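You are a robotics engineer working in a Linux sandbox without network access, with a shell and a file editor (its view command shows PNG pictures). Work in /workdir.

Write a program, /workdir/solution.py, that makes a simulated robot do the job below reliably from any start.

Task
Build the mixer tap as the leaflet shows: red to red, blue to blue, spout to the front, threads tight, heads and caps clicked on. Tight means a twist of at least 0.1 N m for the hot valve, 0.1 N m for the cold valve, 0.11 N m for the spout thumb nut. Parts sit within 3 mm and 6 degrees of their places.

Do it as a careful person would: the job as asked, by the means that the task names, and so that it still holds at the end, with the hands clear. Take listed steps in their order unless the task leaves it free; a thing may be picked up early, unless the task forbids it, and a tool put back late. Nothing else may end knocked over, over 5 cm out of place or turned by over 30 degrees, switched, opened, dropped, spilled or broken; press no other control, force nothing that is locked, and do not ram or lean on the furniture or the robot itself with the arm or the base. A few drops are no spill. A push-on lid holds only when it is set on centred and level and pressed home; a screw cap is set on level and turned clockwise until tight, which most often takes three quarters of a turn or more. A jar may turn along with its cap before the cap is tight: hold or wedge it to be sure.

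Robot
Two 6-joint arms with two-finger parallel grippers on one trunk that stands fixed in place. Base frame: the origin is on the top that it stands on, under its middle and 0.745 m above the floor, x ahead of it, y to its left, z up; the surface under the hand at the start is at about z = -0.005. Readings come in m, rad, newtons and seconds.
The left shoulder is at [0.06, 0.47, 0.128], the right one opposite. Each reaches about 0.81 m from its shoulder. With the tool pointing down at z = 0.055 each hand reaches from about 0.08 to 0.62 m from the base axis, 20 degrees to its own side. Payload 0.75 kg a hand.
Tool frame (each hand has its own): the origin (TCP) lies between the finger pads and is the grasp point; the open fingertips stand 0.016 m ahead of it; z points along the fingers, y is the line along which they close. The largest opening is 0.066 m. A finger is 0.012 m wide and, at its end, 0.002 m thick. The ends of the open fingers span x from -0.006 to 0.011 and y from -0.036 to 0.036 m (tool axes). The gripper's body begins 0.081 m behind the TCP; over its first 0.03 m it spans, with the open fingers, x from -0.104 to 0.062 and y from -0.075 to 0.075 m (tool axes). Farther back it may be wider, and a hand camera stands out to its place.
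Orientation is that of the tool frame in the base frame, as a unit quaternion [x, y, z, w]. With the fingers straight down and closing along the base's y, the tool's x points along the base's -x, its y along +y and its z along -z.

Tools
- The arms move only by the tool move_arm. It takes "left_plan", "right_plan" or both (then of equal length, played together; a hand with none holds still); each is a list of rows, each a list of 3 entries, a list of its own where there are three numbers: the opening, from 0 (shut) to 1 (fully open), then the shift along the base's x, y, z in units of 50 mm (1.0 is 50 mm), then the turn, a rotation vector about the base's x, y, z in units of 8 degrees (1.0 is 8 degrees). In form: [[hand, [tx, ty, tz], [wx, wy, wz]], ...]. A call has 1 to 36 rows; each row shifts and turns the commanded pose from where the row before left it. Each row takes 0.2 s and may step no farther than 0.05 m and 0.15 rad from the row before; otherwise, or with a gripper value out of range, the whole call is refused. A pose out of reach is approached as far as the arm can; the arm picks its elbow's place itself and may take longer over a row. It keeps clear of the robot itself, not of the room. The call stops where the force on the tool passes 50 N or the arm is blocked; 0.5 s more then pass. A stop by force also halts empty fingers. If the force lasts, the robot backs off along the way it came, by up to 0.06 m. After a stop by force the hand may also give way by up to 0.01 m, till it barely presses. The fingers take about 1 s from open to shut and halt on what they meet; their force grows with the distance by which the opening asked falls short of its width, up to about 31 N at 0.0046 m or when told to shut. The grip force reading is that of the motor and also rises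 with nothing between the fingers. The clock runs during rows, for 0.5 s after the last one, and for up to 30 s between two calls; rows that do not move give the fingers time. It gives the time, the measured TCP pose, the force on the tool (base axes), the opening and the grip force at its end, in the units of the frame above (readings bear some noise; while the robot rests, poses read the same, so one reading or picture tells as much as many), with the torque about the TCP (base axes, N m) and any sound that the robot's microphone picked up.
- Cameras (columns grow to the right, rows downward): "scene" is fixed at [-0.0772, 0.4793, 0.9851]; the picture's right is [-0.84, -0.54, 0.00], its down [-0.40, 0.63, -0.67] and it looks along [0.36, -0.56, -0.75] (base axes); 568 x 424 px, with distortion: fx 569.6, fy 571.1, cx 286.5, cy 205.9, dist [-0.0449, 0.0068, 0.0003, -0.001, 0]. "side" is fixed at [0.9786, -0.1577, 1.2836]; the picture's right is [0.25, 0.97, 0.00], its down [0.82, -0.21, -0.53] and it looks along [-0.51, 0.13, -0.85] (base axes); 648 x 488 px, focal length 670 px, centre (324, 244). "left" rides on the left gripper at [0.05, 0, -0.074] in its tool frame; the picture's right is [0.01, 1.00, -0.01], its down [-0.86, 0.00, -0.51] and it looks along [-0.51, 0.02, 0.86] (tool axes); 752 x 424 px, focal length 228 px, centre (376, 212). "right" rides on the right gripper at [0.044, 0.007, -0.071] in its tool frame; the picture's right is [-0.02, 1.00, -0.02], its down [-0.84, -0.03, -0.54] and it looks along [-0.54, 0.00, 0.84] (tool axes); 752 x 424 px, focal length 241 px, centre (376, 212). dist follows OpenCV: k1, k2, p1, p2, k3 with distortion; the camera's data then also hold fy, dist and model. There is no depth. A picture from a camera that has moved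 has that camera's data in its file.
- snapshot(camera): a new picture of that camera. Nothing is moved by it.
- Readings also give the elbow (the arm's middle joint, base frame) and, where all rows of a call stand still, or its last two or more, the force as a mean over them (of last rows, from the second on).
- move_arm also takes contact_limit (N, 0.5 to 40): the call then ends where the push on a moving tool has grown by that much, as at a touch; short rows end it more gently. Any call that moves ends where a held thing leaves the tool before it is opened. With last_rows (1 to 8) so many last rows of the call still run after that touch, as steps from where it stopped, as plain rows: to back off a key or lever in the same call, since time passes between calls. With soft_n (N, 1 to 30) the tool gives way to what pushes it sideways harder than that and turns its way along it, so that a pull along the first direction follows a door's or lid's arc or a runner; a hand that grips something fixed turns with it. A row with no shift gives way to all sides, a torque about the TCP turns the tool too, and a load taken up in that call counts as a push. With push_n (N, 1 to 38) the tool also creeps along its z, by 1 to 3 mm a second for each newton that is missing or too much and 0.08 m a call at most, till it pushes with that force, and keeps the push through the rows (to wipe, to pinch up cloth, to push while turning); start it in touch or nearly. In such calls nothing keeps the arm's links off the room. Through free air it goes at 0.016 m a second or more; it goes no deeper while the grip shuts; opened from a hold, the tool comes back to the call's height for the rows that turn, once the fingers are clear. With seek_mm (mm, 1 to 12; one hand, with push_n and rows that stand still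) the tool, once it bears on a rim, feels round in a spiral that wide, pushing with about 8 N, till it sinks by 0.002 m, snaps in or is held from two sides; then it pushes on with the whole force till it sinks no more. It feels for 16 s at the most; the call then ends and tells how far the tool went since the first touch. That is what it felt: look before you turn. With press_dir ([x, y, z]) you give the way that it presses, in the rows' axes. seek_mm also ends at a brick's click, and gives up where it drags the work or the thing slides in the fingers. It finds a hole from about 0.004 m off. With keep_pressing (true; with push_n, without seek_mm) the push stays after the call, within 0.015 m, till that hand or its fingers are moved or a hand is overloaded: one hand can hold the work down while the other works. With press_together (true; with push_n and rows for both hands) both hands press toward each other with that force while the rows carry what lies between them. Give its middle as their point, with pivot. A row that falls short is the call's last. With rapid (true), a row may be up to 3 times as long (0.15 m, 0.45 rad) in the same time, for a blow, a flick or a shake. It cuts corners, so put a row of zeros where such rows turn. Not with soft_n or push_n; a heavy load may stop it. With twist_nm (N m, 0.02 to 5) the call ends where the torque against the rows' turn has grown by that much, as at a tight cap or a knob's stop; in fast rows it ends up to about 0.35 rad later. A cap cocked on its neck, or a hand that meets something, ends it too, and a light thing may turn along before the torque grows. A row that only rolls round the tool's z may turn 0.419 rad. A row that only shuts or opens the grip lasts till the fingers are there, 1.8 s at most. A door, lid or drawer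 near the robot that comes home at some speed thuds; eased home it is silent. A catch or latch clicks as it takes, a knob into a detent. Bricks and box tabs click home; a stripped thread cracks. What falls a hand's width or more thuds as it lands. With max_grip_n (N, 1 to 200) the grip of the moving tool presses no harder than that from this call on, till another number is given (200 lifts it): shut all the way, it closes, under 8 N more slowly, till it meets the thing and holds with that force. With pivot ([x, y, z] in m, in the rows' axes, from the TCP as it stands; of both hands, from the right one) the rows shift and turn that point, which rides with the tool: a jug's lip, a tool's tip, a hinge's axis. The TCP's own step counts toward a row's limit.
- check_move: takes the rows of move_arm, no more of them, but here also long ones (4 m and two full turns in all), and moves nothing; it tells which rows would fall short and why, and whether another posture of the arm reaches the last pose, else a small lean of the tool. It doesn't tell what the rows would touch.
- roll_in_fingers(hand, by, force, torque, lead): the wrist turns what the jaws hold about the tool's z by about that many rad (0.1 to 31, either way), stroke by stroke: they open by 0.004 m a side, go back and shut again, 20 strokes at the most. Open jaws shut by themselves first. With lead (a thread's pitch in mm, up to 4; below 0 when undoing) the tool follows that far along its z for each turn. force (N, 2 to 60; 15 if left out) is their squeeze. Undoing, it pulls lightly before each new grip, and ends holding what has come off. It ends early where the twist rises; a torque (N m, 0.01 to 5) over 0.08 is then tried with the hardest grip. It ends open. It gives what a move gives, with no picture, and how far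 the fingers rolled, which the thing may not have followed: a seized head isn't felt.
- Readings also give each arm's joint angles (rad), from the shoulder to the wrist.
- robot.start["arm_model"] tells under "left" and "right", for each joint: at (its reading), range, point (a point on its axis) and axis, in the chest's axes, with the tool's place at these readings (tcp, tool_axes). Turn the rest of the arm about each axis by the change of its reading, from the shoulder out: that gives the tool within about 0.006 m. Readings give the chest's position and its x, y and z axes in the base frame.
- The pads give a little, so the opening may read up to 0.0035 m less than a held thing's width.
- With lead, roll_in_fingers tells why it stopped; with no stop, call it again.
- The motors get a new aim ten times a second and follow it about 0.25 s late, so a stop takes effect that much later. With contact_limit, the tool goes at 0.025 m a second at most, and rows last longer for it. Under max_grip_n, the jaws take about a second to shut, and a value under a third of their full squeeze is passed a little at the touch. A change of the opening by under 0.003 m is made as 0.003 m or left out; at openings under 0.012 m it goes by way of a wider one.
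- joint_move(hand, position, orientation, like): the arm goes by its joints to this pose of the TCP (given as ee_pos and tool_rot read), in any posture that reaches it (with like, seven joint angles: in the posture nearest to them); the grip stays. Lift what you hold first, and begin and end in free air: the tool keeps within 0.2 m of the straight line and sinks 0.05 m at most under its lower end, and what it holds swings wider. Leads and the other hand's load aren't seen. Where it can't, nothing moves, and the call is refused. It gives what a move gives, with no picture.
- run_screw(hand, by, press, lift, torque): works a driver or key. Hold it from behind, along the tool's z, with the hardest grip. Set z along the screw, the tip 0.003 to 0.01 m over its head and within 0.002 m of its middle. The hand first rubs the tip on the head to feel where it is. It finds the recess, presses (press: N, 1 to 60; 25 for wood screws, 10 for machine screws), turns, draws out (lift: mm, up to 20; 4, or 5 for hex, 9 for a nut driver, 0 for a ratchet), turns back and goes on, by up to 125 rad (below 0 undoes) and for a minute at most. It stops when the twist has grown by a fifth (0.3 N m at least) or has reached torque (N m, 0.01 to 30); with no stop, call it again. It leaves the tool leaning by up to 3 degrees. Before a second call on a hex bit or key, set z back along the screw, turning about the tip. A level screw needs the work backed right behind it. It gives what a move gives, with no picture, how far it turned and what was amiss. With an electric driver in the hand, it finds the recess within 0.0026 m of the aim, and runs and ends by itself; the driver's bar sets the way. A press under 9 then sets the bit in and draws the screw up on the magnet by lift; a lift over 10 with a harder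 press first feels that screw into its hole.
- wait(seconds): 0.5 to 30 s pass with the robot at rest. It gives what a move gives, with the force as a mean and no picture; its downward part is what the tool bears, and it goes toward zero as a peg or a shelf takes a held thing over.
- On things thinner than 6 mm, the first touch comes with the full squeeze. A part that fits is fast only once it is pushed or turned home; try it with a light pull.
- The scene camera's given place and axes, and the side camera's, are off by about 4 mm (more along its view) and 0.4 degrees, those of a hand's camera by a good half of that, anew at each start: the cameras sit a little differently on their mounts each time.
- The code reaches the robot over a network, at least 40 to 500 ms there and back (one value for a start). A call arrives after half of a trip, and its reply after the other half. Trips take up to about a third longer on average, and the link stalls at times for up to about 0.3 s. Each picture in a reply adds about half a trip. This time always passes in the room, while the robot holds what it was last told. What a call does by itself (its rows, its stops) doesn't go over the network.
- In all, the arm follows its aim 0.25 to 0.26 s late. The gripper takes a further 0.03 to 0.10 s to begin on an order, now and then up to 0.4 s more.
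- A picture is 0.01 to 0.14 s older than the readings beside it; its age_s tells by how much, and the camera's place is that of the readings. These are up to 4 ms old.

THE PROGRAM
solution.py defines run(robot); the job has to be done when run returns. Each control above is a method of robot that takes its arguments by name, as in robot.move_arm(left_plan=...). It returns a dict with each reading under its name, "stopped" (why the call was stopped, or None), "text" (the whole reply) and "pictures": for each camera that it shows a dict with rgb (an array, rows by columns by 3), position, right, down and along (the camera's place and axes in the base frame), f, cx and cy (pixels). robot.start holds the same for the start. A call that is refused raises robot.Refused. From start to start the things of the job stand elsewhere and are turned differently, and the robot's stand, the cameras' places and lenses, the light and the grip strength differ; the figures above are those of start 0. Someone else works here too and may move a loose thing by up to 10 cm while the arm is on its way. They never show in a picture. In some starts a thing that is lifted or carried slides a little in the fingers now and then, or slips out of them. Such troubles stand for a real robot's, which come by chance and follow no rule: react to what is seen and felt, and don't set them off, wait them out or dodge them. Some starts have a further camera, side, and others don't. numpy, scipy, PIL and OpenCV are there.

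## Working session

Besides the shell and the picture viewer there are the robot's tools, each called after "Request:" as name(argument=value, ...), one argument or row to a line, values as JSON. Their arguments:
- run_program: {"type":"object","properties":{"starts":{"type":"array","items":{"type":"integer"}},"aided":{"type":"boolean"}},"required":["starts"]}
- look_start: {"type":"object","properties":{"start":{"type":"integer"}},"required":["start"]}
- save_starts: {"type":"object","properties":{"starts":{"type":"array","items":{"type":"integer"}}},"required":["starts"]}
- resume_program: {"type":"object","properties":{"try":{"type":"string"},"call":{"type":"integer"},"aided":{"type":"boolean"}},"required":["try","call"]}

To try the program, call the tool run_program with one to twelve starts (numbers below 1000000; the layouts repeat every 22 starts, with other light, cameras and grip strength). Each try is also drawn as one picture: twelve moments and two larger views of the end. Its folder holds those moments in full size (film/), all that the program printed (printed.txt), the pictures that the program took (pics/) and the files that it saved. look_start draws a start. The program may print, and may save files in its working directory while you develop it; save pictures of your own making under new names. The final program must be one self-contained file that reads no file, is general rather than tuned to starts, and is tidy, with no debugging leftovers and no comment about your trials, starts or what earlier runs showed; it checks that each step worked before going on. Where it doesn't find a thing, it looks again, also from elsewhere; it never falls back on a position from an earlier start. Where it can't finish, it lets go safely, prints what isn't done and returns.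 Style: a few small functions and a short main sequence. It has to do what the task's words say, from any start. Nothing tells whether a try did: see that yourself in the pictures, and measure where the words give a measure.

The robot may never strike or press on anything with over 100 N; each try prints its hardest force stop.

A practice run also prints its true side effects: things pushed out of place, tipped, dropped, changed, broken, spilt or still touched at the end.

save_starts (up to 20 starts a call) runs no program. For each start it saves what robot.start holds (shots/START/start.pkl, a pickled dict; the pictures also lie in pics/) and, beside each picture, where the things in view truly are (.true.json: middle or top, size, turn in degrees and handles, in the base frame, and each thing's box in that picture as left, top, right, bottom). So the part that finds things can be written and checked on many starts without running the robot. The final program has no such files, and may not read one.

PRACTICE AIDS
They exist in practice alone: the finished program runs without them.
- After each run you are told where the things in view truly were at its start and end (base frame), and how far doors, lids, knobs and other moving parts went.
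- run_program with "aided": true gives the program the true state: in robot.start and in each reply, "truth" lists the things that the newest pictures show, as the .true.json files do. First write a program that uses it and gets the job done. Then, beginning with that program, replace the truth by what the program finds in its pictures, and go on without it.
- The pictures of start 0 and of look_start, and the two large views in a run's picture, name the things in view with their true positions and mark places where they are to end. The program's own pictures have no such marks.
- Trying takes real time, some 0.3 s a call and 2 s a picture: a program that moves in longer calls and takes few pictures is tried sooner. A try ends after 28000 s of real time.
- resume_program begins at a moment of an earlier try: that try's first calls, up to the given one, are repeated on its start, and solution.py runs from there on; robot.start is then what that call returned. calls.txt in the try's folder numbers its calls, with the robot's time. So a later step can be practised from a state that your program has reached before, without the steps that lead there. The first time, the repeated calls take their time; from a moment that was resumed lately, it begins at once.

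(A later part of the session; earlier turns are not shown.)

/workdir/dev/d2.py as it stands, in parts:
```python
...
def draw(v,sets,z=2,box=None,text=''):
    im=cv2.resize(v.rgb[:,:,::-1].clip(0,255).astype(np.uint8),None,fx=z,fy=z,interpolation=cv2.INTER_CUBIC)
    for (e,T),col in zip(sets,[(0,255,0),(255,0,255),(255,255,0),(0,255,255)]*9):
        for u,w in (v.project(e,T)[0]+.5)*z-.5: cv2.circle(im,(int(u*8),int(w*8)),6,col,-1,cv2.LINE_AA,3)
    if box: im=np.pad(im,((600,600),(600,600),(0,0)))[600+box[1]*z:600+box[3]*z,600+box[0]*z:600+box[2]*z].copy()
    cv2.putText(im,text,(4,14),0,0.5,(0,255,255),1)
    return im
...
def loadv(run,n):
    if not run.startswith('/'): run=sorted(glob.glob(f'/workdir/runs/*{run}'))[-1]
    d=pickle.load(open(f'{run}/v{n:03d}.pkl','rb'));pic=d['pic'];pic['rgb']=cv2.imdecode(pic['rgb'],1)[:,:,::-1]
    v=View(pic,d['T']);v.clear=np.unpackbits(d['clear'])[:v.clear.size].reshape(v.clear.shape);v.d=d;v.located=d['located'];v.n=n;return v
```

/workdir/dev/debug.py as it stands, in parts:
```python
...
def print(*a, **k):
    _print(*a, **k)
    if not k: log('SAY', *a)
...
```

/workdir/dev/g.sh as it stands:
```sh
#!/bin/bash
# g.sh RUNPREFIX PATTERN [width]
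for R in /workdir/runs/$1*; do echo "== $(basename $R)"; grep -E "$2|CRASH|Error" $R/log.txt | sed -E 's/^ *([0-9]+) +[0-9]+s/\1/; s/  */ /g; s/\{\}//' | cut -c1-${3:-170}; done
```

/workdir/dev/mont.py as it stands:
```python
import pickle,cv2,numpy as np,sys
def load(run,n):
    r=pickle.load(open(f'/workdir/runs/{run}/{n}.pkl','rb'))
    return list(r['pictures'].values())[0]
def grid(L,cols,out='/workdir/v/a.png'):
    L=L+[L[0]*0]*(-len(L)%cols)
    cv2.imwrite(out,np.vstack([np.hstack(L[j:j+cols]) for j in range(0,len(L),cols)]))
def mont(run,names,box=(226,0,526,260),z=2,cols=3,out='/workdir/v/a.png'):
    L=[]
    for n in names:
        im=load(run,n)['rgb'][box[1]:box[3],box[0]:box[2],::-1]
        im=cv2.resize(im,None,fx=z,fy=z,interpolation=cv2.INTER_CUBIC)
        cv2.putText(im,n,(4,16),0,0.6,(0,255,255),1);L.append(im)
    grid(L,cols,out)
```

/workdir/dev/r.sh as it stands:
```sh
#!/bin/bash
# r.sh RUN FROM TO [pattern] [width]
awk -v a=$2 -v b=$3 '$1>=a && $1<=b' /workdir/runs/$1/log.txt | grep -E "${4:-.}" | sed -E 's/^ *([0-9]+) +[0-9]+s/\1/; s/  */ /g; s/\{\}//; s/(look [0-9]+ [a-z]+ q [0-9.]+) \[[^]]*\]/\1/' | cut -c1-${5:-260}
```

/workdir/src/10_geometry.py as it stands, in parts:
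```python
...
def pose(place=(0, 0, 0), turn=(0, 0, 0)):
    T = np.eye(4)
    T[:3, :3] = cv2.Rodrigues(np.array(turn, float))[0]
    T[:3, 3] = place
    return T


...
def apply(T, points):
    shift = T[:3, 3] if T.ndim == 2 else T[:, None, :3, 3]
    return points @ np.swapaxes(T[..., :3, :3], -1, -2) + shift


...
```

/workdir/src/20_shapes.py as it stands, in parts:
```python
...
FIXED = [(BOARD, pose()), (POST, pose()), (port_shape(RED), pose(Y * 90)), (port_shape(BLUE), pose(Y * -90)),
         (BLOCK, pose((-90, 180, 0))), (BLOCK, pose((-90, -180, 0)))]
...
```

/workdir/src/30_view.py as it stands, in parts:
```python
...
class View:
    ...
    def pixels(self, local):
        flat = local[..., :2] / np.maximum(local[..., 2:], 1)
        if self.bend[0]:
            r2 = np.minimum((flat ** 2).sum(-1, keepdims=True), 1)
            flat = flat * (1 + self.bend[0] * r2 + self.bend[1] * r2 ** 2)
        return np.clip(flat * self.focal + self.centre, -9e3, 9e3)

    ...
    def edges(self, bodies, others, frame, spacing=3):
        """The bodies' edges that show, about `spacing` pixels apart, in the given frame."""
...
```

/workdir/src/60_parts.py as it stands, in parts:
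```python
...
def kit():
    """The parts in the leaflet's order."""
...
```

Request:
run_program(
  starts=[4,1,2],
  aided=true,
)

```text
start 4: the program ran to its end; ended at 986 s after 683 calls; force stops 0; side effects: none; picture: runs/038_start4/film.png
truly, at the start (base frame, m): valve seal middle [0.216, 0.036, 0.013], turned -85.0 degrees; valve shroud middle [0.289, 0.111, 0.014], turned 132.0 degrees; valve seal middle [0.229, -0.158, 0.013], turned 80.0 degrees; valve shroud middle [0.316, -0.254, 0.014], turned 98.0 degrees; spout bearing middle [0.289, -0.312, 0.013], turned 84.0 degrees; swivel spout middle [0.417, -0.053, 0.033], turned 4.0 degrees; hot valve middle [0.18, 0.172, 0.015], turned 146.0 degrees; hot tap head middle [0.375, 0.126, 0.019], turned -84.0 degrees; hot index cap middle [0.222, -0.081, 0.011], turned 12.0 degrees; cold valve middle [0.403, -0.375, 0.004], turned -77.0 degrees; cold tap head middle [0.419, -0.202, 0.019], turned 12.0 degrees; cold index cap middle [0.214, -0.029, 0.011], turned -88.0 degrees; spout thumb nut middle [0.291, -0.388, 0.0], turned -151.0 degrees; mixer body middle [0.32, -0.055, 0.076], turned -86.0 degrees
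truly, at the end (base frame, m): valve seal middle [0.316, 0.036, 0.097], turned -106.0 degrees; valve shroud middle [0.291, 0.114, 0.014], turned 132.0 degrees; valve seal middle [0.328, -0.138, 0.097], turned 21.0 degrees; valve shroud middle [0.318, -0.251, 0.014], turned 98.0 degrees; spout bearing middle [0.323, -0.051, 0.092], turned 99.0 degrees; swivel spout middle [0.254, -0.057, 0.125], turned -85.0 degrees; hot valve middle [0.182, 0.176, 0.015], turned 147.0 degrees; hot tap head middle [0.378, 0.129, 0.019], turned -84.0 degrees; hot index cap middle [0.224, -0.078, 0.011], turned 12.0 degrees; cold valve middle [0.403, -0.375, 0.004], turned -77.0 degrees; cold tap head middle [0.421, -0.2, 0.019], turned 12.0 degrees; cold index cap middle [0.216, -0.026, 0.011], turned -88.0 degrees; spout thumb nut middle [0.322, -0.051, 0.143], turned -69.0 degrees; mixer body middle [0.322, -0.051, 0.076], turned -86.0 degrees; mixer tap board middle [0.322, -0.051, 0.014], turned -86.0 degrees; mixer tap leaflet middle [0.588, 0.012, 0.124], turned -87.0 degrees
cold seal: it is not where it should be

start 1: the program ran to its end; ended at 1573 s after 1029 calls; force stops 0; side effects: none; picture: runs/038_start1/film.png
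truly, at the start (base frame, m): valve seal middle [0.095, 0.063, 0.013], turned 101.0 degrees; valve shroud middle [0.197, 0.138, 0.014], turned -42.0 degrees; valve seal middle [0.101, -0.141, 0.013], turned -89.0 degrees; valve shroud middle [0.181, -0.205, 0.014], turned -106.0 degrees; spout bearing middle [0.156, -0.302, 0.014], turned 94.0 degrees; swivel spout middle [0.301, -0.038, 0.034], turned 2.0 degrees; hot valve middle [0.125, 0.257, 0.016], turned 110.0 degrees; hot tap head middle [0.272, 0.123, 0.019], turned 130.0 degrees; hot index cap middle [0.095, -0.02, 0.011], turned -120.0 degrees; cold valve middle [0.313, -0.352, 0.007], turned -47.0 degrees; cold tap head middle [0.273, -0.237, 0.019], turned 99.0 degrees; cold index cap middle [0.099, -0.071, 0.011], turned -60.0 degrees; spout thumb nut middle [0.099, -0.321, 0.012], turned 27.0 degrees
truly, at the end (base frame, m): valve seal middle [0.093, 0.094, 0.015], turned 95.0 degrees; valve shroud middle [0.199, 0.161, 0.014], turned -42.0 degrees; valve seal middle [0.099, -0.122, 0.015], turned -82.0 degrees; valve shroud middle [0.184, -0.182, 0.014], turned -106.0 degrees; spout bearing middle [0.203, -0.012, 0.096], turned 110.0 degrees; swivel spout middle [0.132, -0.011, 0.13], turned -90.0 degrees; hot valve middle [0.126, 0.28, 0.016], turned 110.0 degrees; hot tap head middle [0.274, 0.146, 0.019], turned 131.0 degrees; hot index cap middle [0.098, 0.002, 0.011], turned -120.0 degrees; cold valve middle [0.322, -0.354, 0.004], turned -22.0 degrees; cold tap head middle [0.277, -0.213, 0.019], turned 100.0 degrees; cold index cap middle [0.102, -0.048, 0.011], turned -60.0 degrees; spout thumb nut middle [0.203, -0.012, 0.148], turned 94.0 degrees; mixer body middle [0.203, -0.012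, 0.079], turned -88.0 degrees; mixer tap board middle [0.203, -0.012, 0.014], turned -88.0 degrees; mixer tap leaflet middle [0.457, -0.063, 0.123], turned -88.0 degrees
hot seal: it is not where it should be
hot seal: no hand can get at it
hot seal: it is not where it should be
hot seal: no hand can get at it
hot seal: no hand can get at it
hot seal: no hand can get at it
hot seal: no hand can get at it
hot seal: no hand can get at it
cold seal: it is not where it should be
cold seal: no hand can get at it
cold seal: no hand can get at it
cold seal: no hand can get at it
cold seal: no hand can get at it
cold seal: no hand can get at it
cold seal: no hand can get at it
cold seal: no hand can get at it

start 2: the program ran to its end; ended at 991 s after 776 calls; force stops 0; side effects: none; picture: runs/038_start2/film.png
truly, at the start (base frame, m): valve seal middle [0.228, 0.097, 0.023], turned 66.0 degrees; valve shroud middle [0.419, 0.101, 0.024], turned 39.0 degrees; valve seal middle [0.207, -0.11, 0.023], turned -78.0 degrees; valve shroud middle [0.278, -0.178, 0.024], turned -121.0 degrees; spout bearing middle [0.242, -0.282, 0.023], turned 87.0 degrees; swivel spout middle [0.424, -0.032, 0.044], turned -5.0 degrees; hot valve middle [0.215, 0.234, 0.025], turned 170.0 degrees; hot tap head middle [0.357, -0.209, 0.029], turned 30.0 degrees; hot index cap middle [0.235, 0.022, 0.02], turned 21.0 degrees; cold valve middle [0.196, -0.247, 0.025], turned -31.0 degrees; cold tap head middle [0.297, 0.149, 0.029], turned 113.0 degrees; cold index cap middle [0.214, -0.04, 0.02], turned 107.0 degrees; spout thumb nut middle [0.34, -0.295, 0.022], turned -11.0 degrees; mixer body middle [0.321, -0.017, 0.09], turned -96.0 degrees; mixer tap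 board middle [0.321, -0.017, 0.024], turned -96.0 degrees; mixer tap leaflet middle [0.586, -0.06, 0.132], turned -95.0 degrees
truly, at the end (base frame, m): valve seal middle [0.331, 0.075, 0.112], turned 22.0 degrees; valve shroud middle [0.419, 0.1, 0.024], turned 39.0 degrees; valve seal middle [0.313, -0.109, 0.112], turned -37.0 degrees; valve shroud middle [0.278, -0.178, 0.024], turned -121.0 degrees; spout bearing middle [0.322, -0.017, 0.107], turned 94.0 degrees; swivel spout middle [0.257, 0.015, 0.142], turned -117.0 degrees; hot valve middle [0.216, 0.234, 0.025], turned 169.0 degrees; hot tap head middle [0.358, -0.209, 0.029], turned 30.0 degrees; hot index cap middle [0.235, 0.022, 0.02], turned 21.0 degrees; cold valve middle [0.197, -0.247, 0.025], turned -30.0 degrees; cold tap head middle [0.298, 0.149, 0.029], turned 113.0 degrees; cold index cap middle [0.215, -0.04, 0.02], turned 107.0 degrees; spout thumb nut middle [0.321, -0.017, 0.161], turned 118.0 degrees; mixer body middle [0.321, -0.017, 0.09], turned -96.0 degrees; mixer tap board middle [0.321, -0.017, 0.024], turned -96.0 degrees; mixer tap leaflet middle [0.586, -0.06, 0.132], turned -95.0 degrees
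cold seal: it is not where it should be
cold seal: no hand can get at it
```

```bash
cd /workdir && dev/g.sh 038 "SAY|TRUE|FINAL|FAILED|PRESS|FOUND|heard|END" 110;  dev/g.sh 038 ROLL
```

```text
== 038_start1
60 TRUE hot seal [-104.7 110.3 12.1] foot 10.1 tilt 33 yaw 185
60 SAY hot seal: it is not where it should be
95 FOUND hot seal [-104.3 108.1 11.1 lean 165.5 to -117]
95 TRUE hot seal [-104.7 110.3 12.1] foot 10.1 tilt 33 yaw 185
95 TRUE hot seal [-104.7 110.3 12.1] foot 10.1 tilt 33 yaw 185
95 SAY hot seal: no hand can get at it
132 FOUND hot seal [-103.7 106.7 6.3 lean 1.5 to 102]
132 TRUE hot seal [-104.7 110.3 12.1] foot 10.1 tilt 33 yaw 185
137 TRUE hot seal [-104.7 110.3 12.1] foot 10.1 tilt 33 yaw 185
137 SAY hot seal: it is not where it should be
177 FOUND hot seal [-104.3 106.7 7.2 lean 171.5 to -74]
177 TRUE hot seal [-104.7 110.3 12.1] foot 10.1 tilt 33 yaw 185
177 TRUE hot seal [-104.7 110.3 12.1] foot 10.1 tilt 33 yaw 185
177 SAY hot seal: no hand can get at it
215 FOUND hot seal [-104.8 108.0 10.8 lean 161.9 to -54]
215 TRUE hot seal [-104.7 110.3 12.1] foot 10.1 tilt 33 yaw 185
215 TRUE hot seal [-104.7 110.3 12.1] foot 10.1 tilt 33 yaw 185
215 SAY hot seal: no hand can get at it
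254 FOUND hot seal [-104.4 109.1 13.2 lean 149.1 to -69]
254 TRUE hot seal [-104.7 110.3 12.1] foot 10.1 tilt 33 yaw 185
254 TRUE hot seal [-104.7 110.3 12.1] foot 10.1 tilt 33 yaw 185
254 SAY hot seal: no hand can get at it
292 FOUND hot seal [-104.3 107.7 10.1 lean 163.7 to -126]
292 TRUE hot seal [-104.7 110.3 12.1] foot 10.1 tilt 33 yaw 185
292 TRUE hot seal [-104.7 110.3 12.1] foot 10.1 tilt 33 yaw 185
292 SAY hot seal: no hand can get at it
331 FOUND hot seal [-104.3 106.6 7.5 lean 170.8 to -63]
331 TRUE hot seal [-104.7 110.3 12.1] foot 10.1 tilt 33 yaw 185
331 TRUE hot seal [-104.7 110.3 12.1] foot 10.1 tilt 33 yaw 185
331 SAY hot seal: no hand can get at it
331 FAILED hot seal
331 FINAL hot seal [-104.7 110.3 12.1] foot 10.1 tilt 33 yaw 185
356 TRUE cold seal [-107.3 -105.8 12.1] foot 10.1 tilt 33 yaw 5
362 TRUE cold seal [-107.3 -105.8 12.1] foot 10.1 tilt 33 yaw 5
362 SAY cold seal: it is not where it should be
401 FOUND cold seal [-104.4 109.2 13.3 lean 148.7 to -70]
401 TRUE cold seal [-103.8 109.2 12.1] foot 10.1 tilt 33 yaw 185
401 TRUE cold seal [-107.3 -105.8 12.1] foot 10.1 tilt 33 yaw 5
401 SAY cold seal: no hand can get at it
440 FOUND cold seal [-104.6 109.1 13.3 lean 150.0 to -69]
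440 TRUE cold seal [-103.8 109.2 12.1] foot 10.1 tilt 33 yaw 185
440 TRUE cold seal [-107.3 -105.8 12.1] foot 10.1 tilt 33 yaw 5
440 SAY cold seal: no hand can get at it
479 FOUND cold seal [-103.8 107.1 9.3 lean 172.7 to -155]
479 TRUE cold seal [-103.8 109.2 12.1] foot 10.1 tilt 33 yaw 185
479 TRUE cold seal [-107.3 -105.8 12.1] foot 10.1 tilt 33 yaw 5
479 SAY cold seal: no hand can get at it
518 FOUND cold seal [-104.4 107.7 10.5 lean 169.0 to -53]
518 TRUE cold seal [-103.8 109.2 12.1] foot 10.1 tilt 33 yaw 185
518 TRUE cold seal [-107.3 -105.8 12.1] foot 10.1 tilt 33 yaw 5
518 SAY cold seal: no hand can get at it
556 FOUND cold seal [-104.8 108.8 12.8 lean 150.2 to -69]
556 TRUE cold seal [-103.8 109.2 12.1] foot 10.1 tilt 33 yaw 185
556 TRUE cold seal [-107.3 -105.8 12.1] foot 10.1 tilt 33 yaw 5
556 SAY cold seal: no hand can get at it
594 FOUND cold seal [-105.1 -105.0 9.1 lean 167.3 to 128]
594 TRUE cold seal [-107.3 -105.8 12.1] foot 10.1 tilt 33 yaw 5
594 TRUE cold seal [-107.3 -105.8 12.1] foot 10.1 tilt 33 yaw 5
594 SAY cold seal: no hand can get at it
630 FOUND cold seal [-105.4 -104.1 5.6 lean 173.0 to 116]
630 TRUE cold seal [-107.3 -105.8 12.1] foot 10.1 tilt 33 yaw 5
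630 TRUE cold seal [-107.3 -105.8 12.1] foot 10.1 tilt 33 yaw 5
630 SAY cold seal: no hand can get at it
630 FAILED cold seal
630 FINAL cold seal [-107.3 -105.8 12.1] foot 10.1 tilt 33 yaw 5
672 TRUE bearing [-0. 0. 92.] foot 89.5 tilt 0 yaw 198
672 FINAL bearing [-0. 0. 92.] foot 89.5 tilt 0 yaw 198
723 TRUE spout [-70. 2.4 125.5] foot 93.0 tilt 2 yaw -2
723 FINAL spout [-70. 2.4 125.5] foot 93.0 tilt 2 yaw -2
755 TRUE thumb nut [ -0. 0. 150.2] foot 141.3 tilt 0 yaw 99
978 FINAL thumb nut [ 0. 0. 144.3] foot 135.4 tilt 0 yaw -20
988 TRUE thumb nut [ 0. 0. 143.3] foot 134.4 tilt 0 yaw 181
988 TRUE spout [-70. 3.4 125.5] foot 93.0 tilt 2 yaw -3
1029 TRUE thumb nut [ 0. 0. 143.3] foot 134.4 tilt 0 yaw 182
1029 TRUE spout [-70. 3.4 125.5] foot 93.0 tilt 2 yaw -2
1029 END real 1653 s, cpu 281 s
== 038_start2
59 TRUE hot seal [-98.5 105.2 11.4] foot 9.5 tilt 33 yaw 160
91 TRUE hot seal [-0.7 90.3 98.4] foot 96.5 tilt 1 yaw 117
137 PRESS hot seal -0.2 F 23 
137 FINAL hot seal [ 0.9 89.3 98.4] foot 96.5 tilt 1 yaw 117
161 TRUE cold seal [-100.4 -104.8 11.4] foot 9.5 tilt 33 yaw 18
198 TRUE cold seal [ -1. -88.3 98.4] foot 96.5 tilt 3 yaw 58
204 TRUE cold seal [ -1. -88.3 98.4] foot 96.5 tilt 3 yaw 58
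204 SAY cold seal: it is not where it should be
240 FOUND cold seal [-120.7 225.3 10.1 lean 154.5 to -137]
240 TRUE cold seal [ 0.8 90.3 96.5] foot 94.5 tilt 0 yaw 117
240 TRUE cold seal [ -1. -88.3 98.4] foot 96.5 tilt 3 yaw 58
240 SAY cold seal: no hand can get at it
276 FOUND cold seal [0.2 -89.5 95.7 lean 1.2 to -139]
276 TRUE cold seal [ -1. -88.3 98.4] foot 96.5 tilt 3 yaw 58
323 PRESS cold seal 0.7 F 26 
323 FINAL cold seal [ -0.8 -90.3 98.4] foot 96.5 tilt 3 yaw 58
367 TRUE bearing [-1. -0.1 91.6] foot 89.2 tilt 0 yaw 198
367 FINAL bearing [-1. -0.1 91.6] foot 89.2 tilt 0 yaw 198
420 TRUE spout [-70. 0.4 125.4] foot 92.6 tilt 2 yaw -1
420 FINAL spout [-70. 0.4 125.4] foot 92.6 tilt 2 yaw -1
461 TRUE thumb nut [ 0.1 -1. 152.5] foot 143.3 tilt 0 yaw 220
726 FINAL thumb nut [ 0. 0. 143.8] foot 134.6 tilt 0 yaw -12
735 TRUE thumb nut [ 0. 0. 143.8] foot 134.6 tilt 0 yaw 211
735 TRUE spout [-65.7 24.2 125.4] foot 92.6 tilt 2 yaw -20
776 TRUE thumb nut [ 0. 0. 143.8] foot 134.6 tilt 0 yaw 214
776 TRUE spout [-64.7 24.3 125.4] foot 92.6 tilt 2 yaw -21
776 END real 1339 s, cpu 67 s
== 038_start4
53 TRUE hot seal [-104.3 95.7 12.6] foot 10.6 tilt 34 yaw 6
91 TRUE hot seal [-0.9 90.5 98.8] foot 96.7 tilt 2 yaw -19
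141 PRESS hot seal 0.3 F 25 
141 FINAL hot seal [ 0.1 89.4 98.8] foot 96.7 tilt 2 yaw -19
165 TRUE cold seal [-105.7 -100.5 11.6] foot 9.6 tilt 32 yaw 172
200 TRUE cold seal [ 1. -88.5 98.8] foot 96.7 tilt 2 yaw 106
200 SAY cold seal: it is not where it should be
237 FOUND cold seal [0.6 -89.7 96.1 lean 2.6 to -104]
237 TRUE cold seal [ 1. -88.5 98.8] foot 96.7 tilt 2 yaw 106
281 PRESS cold seal 0.4 F 24 
281 FINAL cold seal [ -1.1 -89.4 98.8] foot 96.7 tilt 2 yaw 107
326 TRUE bearing [ 0. 0. 91.6] foot 89.0 tilt 0 yaw 185
326 FINAL bearing [ 0. 0. 91.6] foot 89.0 tilt 0 yaw 185
375 TRUE spout [-69. -1.3 125.4] foot 92.6 tilt 2 yaw 1
375 FINAL spout [-69. -1.3 125.4] foot 92.6 tilt 2 yaw 1
407 TRUE thumb nut [ 0. 0. 150.1] foot 140.8 tilt 0 yaw -20
633 FINAL thumb nut [ 0. 0. 143.9] foot 134.7 tilt 0 yaw 16
642 TRUE thumb nut [ 0. 0. 143.9] foot 134.7 tilt 0 yaw 16
642 TRUE spout [-70.1 -2.3 125.4] foot 92.6 tilt 2 yaw 2
683 TRUE thumb nut [ 0. -0. 143.9] foot 134.7 tilt 0 yaw 17
683 TRUE spout [-70. -1.3 125.4] foot 92.6 tilt 2 yaw 1
683 END real 1272 s, cpu 54 s
== 038_start1
783 ROLL 14 15 16 14 16 10 8 9 6 12 9 10 10 12
807 ROLL 13 11 9 11 9 12 12 15 8 8 12 12 11 11
832 ROLL 14 13 17 14 15 14 13 8 9 13 10 9 12 14
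857 ROLL 14 15 19 14 15 10 6 8 11 7 10 12 10 10
884 ROLL 16 12 13 13 13 11 12 11 11 8 10 11 13 12
908 ROLL 16 15 13 13 12 12 10 11 11 9 14 7 10 9
931 ROLL 17 19 10 15 15 12 10 15 15 12 15 10 12 11
955 ROLL 13 15 14 12 13 14 8 10 15 12 11 13 14 11
976 ROLL 11 16 13 13 14 11 11 14 18 39
1002 ROLL 46 32 45 29 39 26 13 7 19 11
1014 ROLL 9 8 13 11 13 15 10 12 11 14
1026 ROLL 18 15 21 24 19 17 22 21 22 19
== 038_start2
486 ROLL 11 11 15 17 12 11 16 14 15 12 11 16 13 11
511 ROLL 8 14 14 10 11 11 10 11 10 16 6 12 16 14
534 ROLL 11 14 13 12 13 15 14 12 15 16 15 15 18 15
558 ROLL 13 10 13 15 13 9 15 5 13 15 16 16 12 15
583 ROLL 14 14 11 14 16 9 9 13 10 10 12 10 15 15
605 ROLL 14 12 12 14 15 13 10 12 15 10 13 14 13 11
630 ROLL 9 12 11 12 16 16 14 10 11 13 11 16 14 15
654 ROLL 12 11 10 9 10 11 12 14 14 9 12 15 10 10
677 ROLL 10 15 12 13 14 18 14 14 12 9 12 12 12 15
701 ROLL 13 9 13 11 14 14 9 13 12 13 12 16 11 11
724 ROLL 10 15 12 13 12 12 18 21 37
748 ROLL 35 30 42 26 26 43 32 35 36 28
760 ROLL 36 39 29 49 42 39 33 31 28 47
773 ROLL 28 52 17 35 9 13 10 11 13 13
== 038_start4
433 ROLL 12 12 13 10 10 12 8 15 11 8 11 8 7 14
457 ROLL 12 13 12 11 9 14 12 10 11 12 15 11 13 9
482 ROLL 13 12 13 9 11 8 10 11 14 15 14 16 15 13
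505 ROLL 12 10 12 10 10 8 11 15 11 13 7 9 11 16
528 ROLL 15 13 13 12 10 11 15 10 4 12 10 14 15 11
552 ROLL 13 11 14 5 14 9 11 12 10 11 15 14 11 13
575 ROLL 13 13 15 9 16 8 13 10 15 12 12 14 11 9
598 ROLL 10 13 12 12 12 8 9 13 10 14 14 14 7 11
621 ROLL 14 13 9 12 13 12 12 12 14 11 18 23 19 31
631 ROLL 39
655 ROLL 23 33 37 30 33 38 34 45 34 19
667 ROLL 47 39 31 50 42 50 52 22 24 14
680 ROLL 31 4 14 14 17 12 15 15 13 10
```

```bash
cd /workdir && for s in 1 2 4; do grep -B1 -E "sight.*(none|q 0\.4)" runs/038_start$s/log.txt | sed -E 's/ +/ /g; s/(look [0-9]+ [a-z]+ q [0-9.]+).*/\1/' | grep -v '^--' | paste - - | cut -c1-170; done; cd dev; python - <<'EOF'
from d2 import *
last=None
for f in sorted(glob.glob('/workdir/runs/038_start2/v*.pkl')):
    d=pickle.load(open(f,'rb'));y=[t['yaw'] for t in d['truth'] if t['name']=='swivel spout']
    if y and y!=last: print(f[-7:-4],y,d['tool'][:3,3]);last=y
EOF
```

```text
 60 90s look 11 left q 0.60	 60 90s sight [-103.9 107.1 10.7 lean 31.9 to 119] -> none q 0.34 hot seal
 137 218s look 28 right q 0.77	 137 218s sight [-103.7 106.7 6.3 lean 1.5 to 102] -> none q 0.33 hot seal
 362 582s look 73 right q 0.59	 362 582s sight [-105.1 -105.5 9.7 lean 35.4 to -131] -> none q 0.31 cold seal
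 678 1089s look 136 left q 0.70	 678 1089s sight [100.0 64.0 0.6 lean 2.0 to 90] -> [100.3 62.5 -2.0 lean 0.6 to 90] q 0.47 spout
 680 1091s look 137 left q 0.85	 680 1091s sight [100.3 62.5 -2.0 lean 0.6 to 90] -> [100.6 62.3 -2.6 lean 0.6 to 65] q 0.48 spout
 198 238s look 32 right q 0.79	 198 238s sight [0.2 -90.2 98.5 lean 16.6 to -120] -> [-0.8 -90.4 98.0 lean 16.8 to -117] q 0.44 cold seal
 202 242s look 33 right q 0.72	 202 242s sight [-0.8 -90.4 98.0 lean 16.8 to -117] -> [-0.4 -88.8 97.9 lean 13.1 to -129] q 0.45 cold seal
 204 244s look 34 right q 0.71	 204 244s sight [-0.4 -88.8 97.9 lean 13.1 to -129] -> none q 0.36 cold seal
 200 278s look 32 right q 0.77	 200 278s sight [0.8 -89.0 97.6 lean 15.7 to -134] -> none q 0.40 cold seal
001 [-5.0] [-19.63 132.14 192.05]
065 [-4.0] [98.19 63.6  59.95]
066 [-97.0] [  1.1   -0.46 186.58]
067 [-96.0] [ -1.43   0.14 156.26]
068 [-97.0] [ -3.96   5.31 157.62]
079 [-114.0] [ -0.36   1.32 146.14]
082 [-115.0] [  0.3    0.41 142.39]
085 [-116.0] [  0.08  -0.58 142.72]
089 [-117.0] [-23.96   5.9  182.02]
```

```bash
cd /workdir/dev && cat > c.py <<'EOF'
from d2 import *
# c.py zoom half run:view:part ... : crops round a part with its model
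K=kit();L=[];z=int(sys.argv[1]);h=int(sys.argv[2])
for a in sys.argv[3:]:
    *r,n,i=a.split(':');run=r[0] if r else run;i=int(i)
    v=loadv(run,int(n));T=v.d['poses'][i];T=K[i].seat if T is None else T
    u,w=v.pixels(apply(inv(v.T),apply(T,Z*K[i].hold))).astype(int)
    L.append(draw(v,[(v.edges([(K[i].shape,T)],FIXED,pose(),6),pose())],z,(u-h,w-h,u+h,w+h),run+':'+n))
grid(L,max(1,1510//L[0].shape[1]) if len(L)*L[0].shape[1]>1510 else len(L))
EOF
python c.py 3 62 038_start1:11:0 73:1 038_start2:30:1 31:1 32:1 34:1 038_start4:31:1 32:1; ./r.sh 038_start2 161 198 "inspect|grip|sink|creep|sight"; ./r.sh 038_start2 590 640 "look|grip|creep"
```

```text
161 sight [-98.2 -105.2 10.7 lean 32.0 to -76] -> [-99.4 -105.0 10.3 lean 34.2 to -74] q 0.61 cold seal
165 sight [-99.4 -105.0 10.3 lean 34.2 to -74] -> [-99.4 -104.5 10.4 lean 34.0 to -78] q 0.66 cold seal
167 sight [-99.4 -104.5 10.4 lean 34.0 to -78] -> [-99.2 -104.6 10.4 lean 34.0 to -78] q 0.56 cold seal
176 creep 0.8 -5.2 5.8 | -0.3 -3.2 4.0 | 0.6 -0.4 1.5 | 1.1 1.5 2.5 | 0.6 1.1 2.0 | 0.1 0.0 1.4 | -0.6 -0.9 0.6 | -0.7 -0.9 0.5 | -0.3 0.4 0.4
178 grip 0.0 {'max_grip_n': 200} -> 4.9 33.2 tool [-100.3 -90.3 20. ] scale 1.036
180 inspect [-3.0 -16.6 0.2 lean 0.5 to 43] -> [-3.0 -16.3 -0.0 lean 3.8 to 33] q 0.64 0.65 open 4.9 at [-98.2 -106.4 52.0 lean 31.6 to -73]
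184 inspect [-3.0 -16.3 -0.0 lean 3.8 to 33] -> [-3.0 -16.2 0.1 lean 4.6 to 37] q 0.59 0.58 open 4.9 at [-0.7 -90.3 132.7 lean 0.7 to 121]
189 creep -1.0 0.6 6.7 | -0.1 0.5 4.7 | 0.2 1.2 2.1 | -0.1 0.4 0.7 | -0.3 -0.0 -0.9
190 inspect [-3.0 -16.2 0.1 lean 4.6 to 37] -> [-3.8 -16.2 -0.3 lean 14.0 to 168] q 0.21 0.48 open 4.9 at [-0.9 -90.5 102.2 lean 17.2 to -120]
194 creep -0.9 -0.5 3.4 | 0.0 -1.1 2.3 | -0.3 -2.0 -0.8 | 0.0 -0.6 -0.8 | 0.2 -0.2 -0.3
194 sink 0.2 -0.2 0.7
196 grip 20.9  -> 20.9 0.1 tool [-11.5 -78.6 99.9] scale 1.037
198 sight [0.2 -90.2 98.5 lean 16.6 to -120] -> [-0.8 -90.4 98.0 lean 16.8 to -117] q 0.44 cold seal
590 grip 0.0 {'max_grip_n': 15} -> 34.6 16.1 tool [ 1.1 -0.1 138.1] scale 1.036
606 grip 50.5  -> 50.5 0.1 tool [ 1.3 -0.4 137.5] scale 1.036
609 look 82 right q 0.70 tool [ 0.3 0.4 142.4]
613 creep 0.3 0.4 4.7 | -0.2 0.2 1.5 | -0.1 0.1 0.7 | -0.2 0.2 0.7 | 0.0 0.6 -0.6
615 grip 0.0 {'max_grip_n': 15} -> 33.8 12.3 tool [ 1. 0.1 136. ] scale 1.036
631 grip 50.5  -> 50.9 0.0 tool [ -0.8 0.6 135.2] scale 1.036
634 look 83 right q 0.69 tool [ 0.1 0.6 143.5]
637 creep 0.1 0.6 5.8 | 0.3 0.6 1.8 | -0.1 -0.6 0.8 | 0.2 -0.3 0.3
639 grip 0.0 {'max_grip_n': 15} -> 34.2 15.5 tool [ 0.4 -0.1 139.8] scale 1.036
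```

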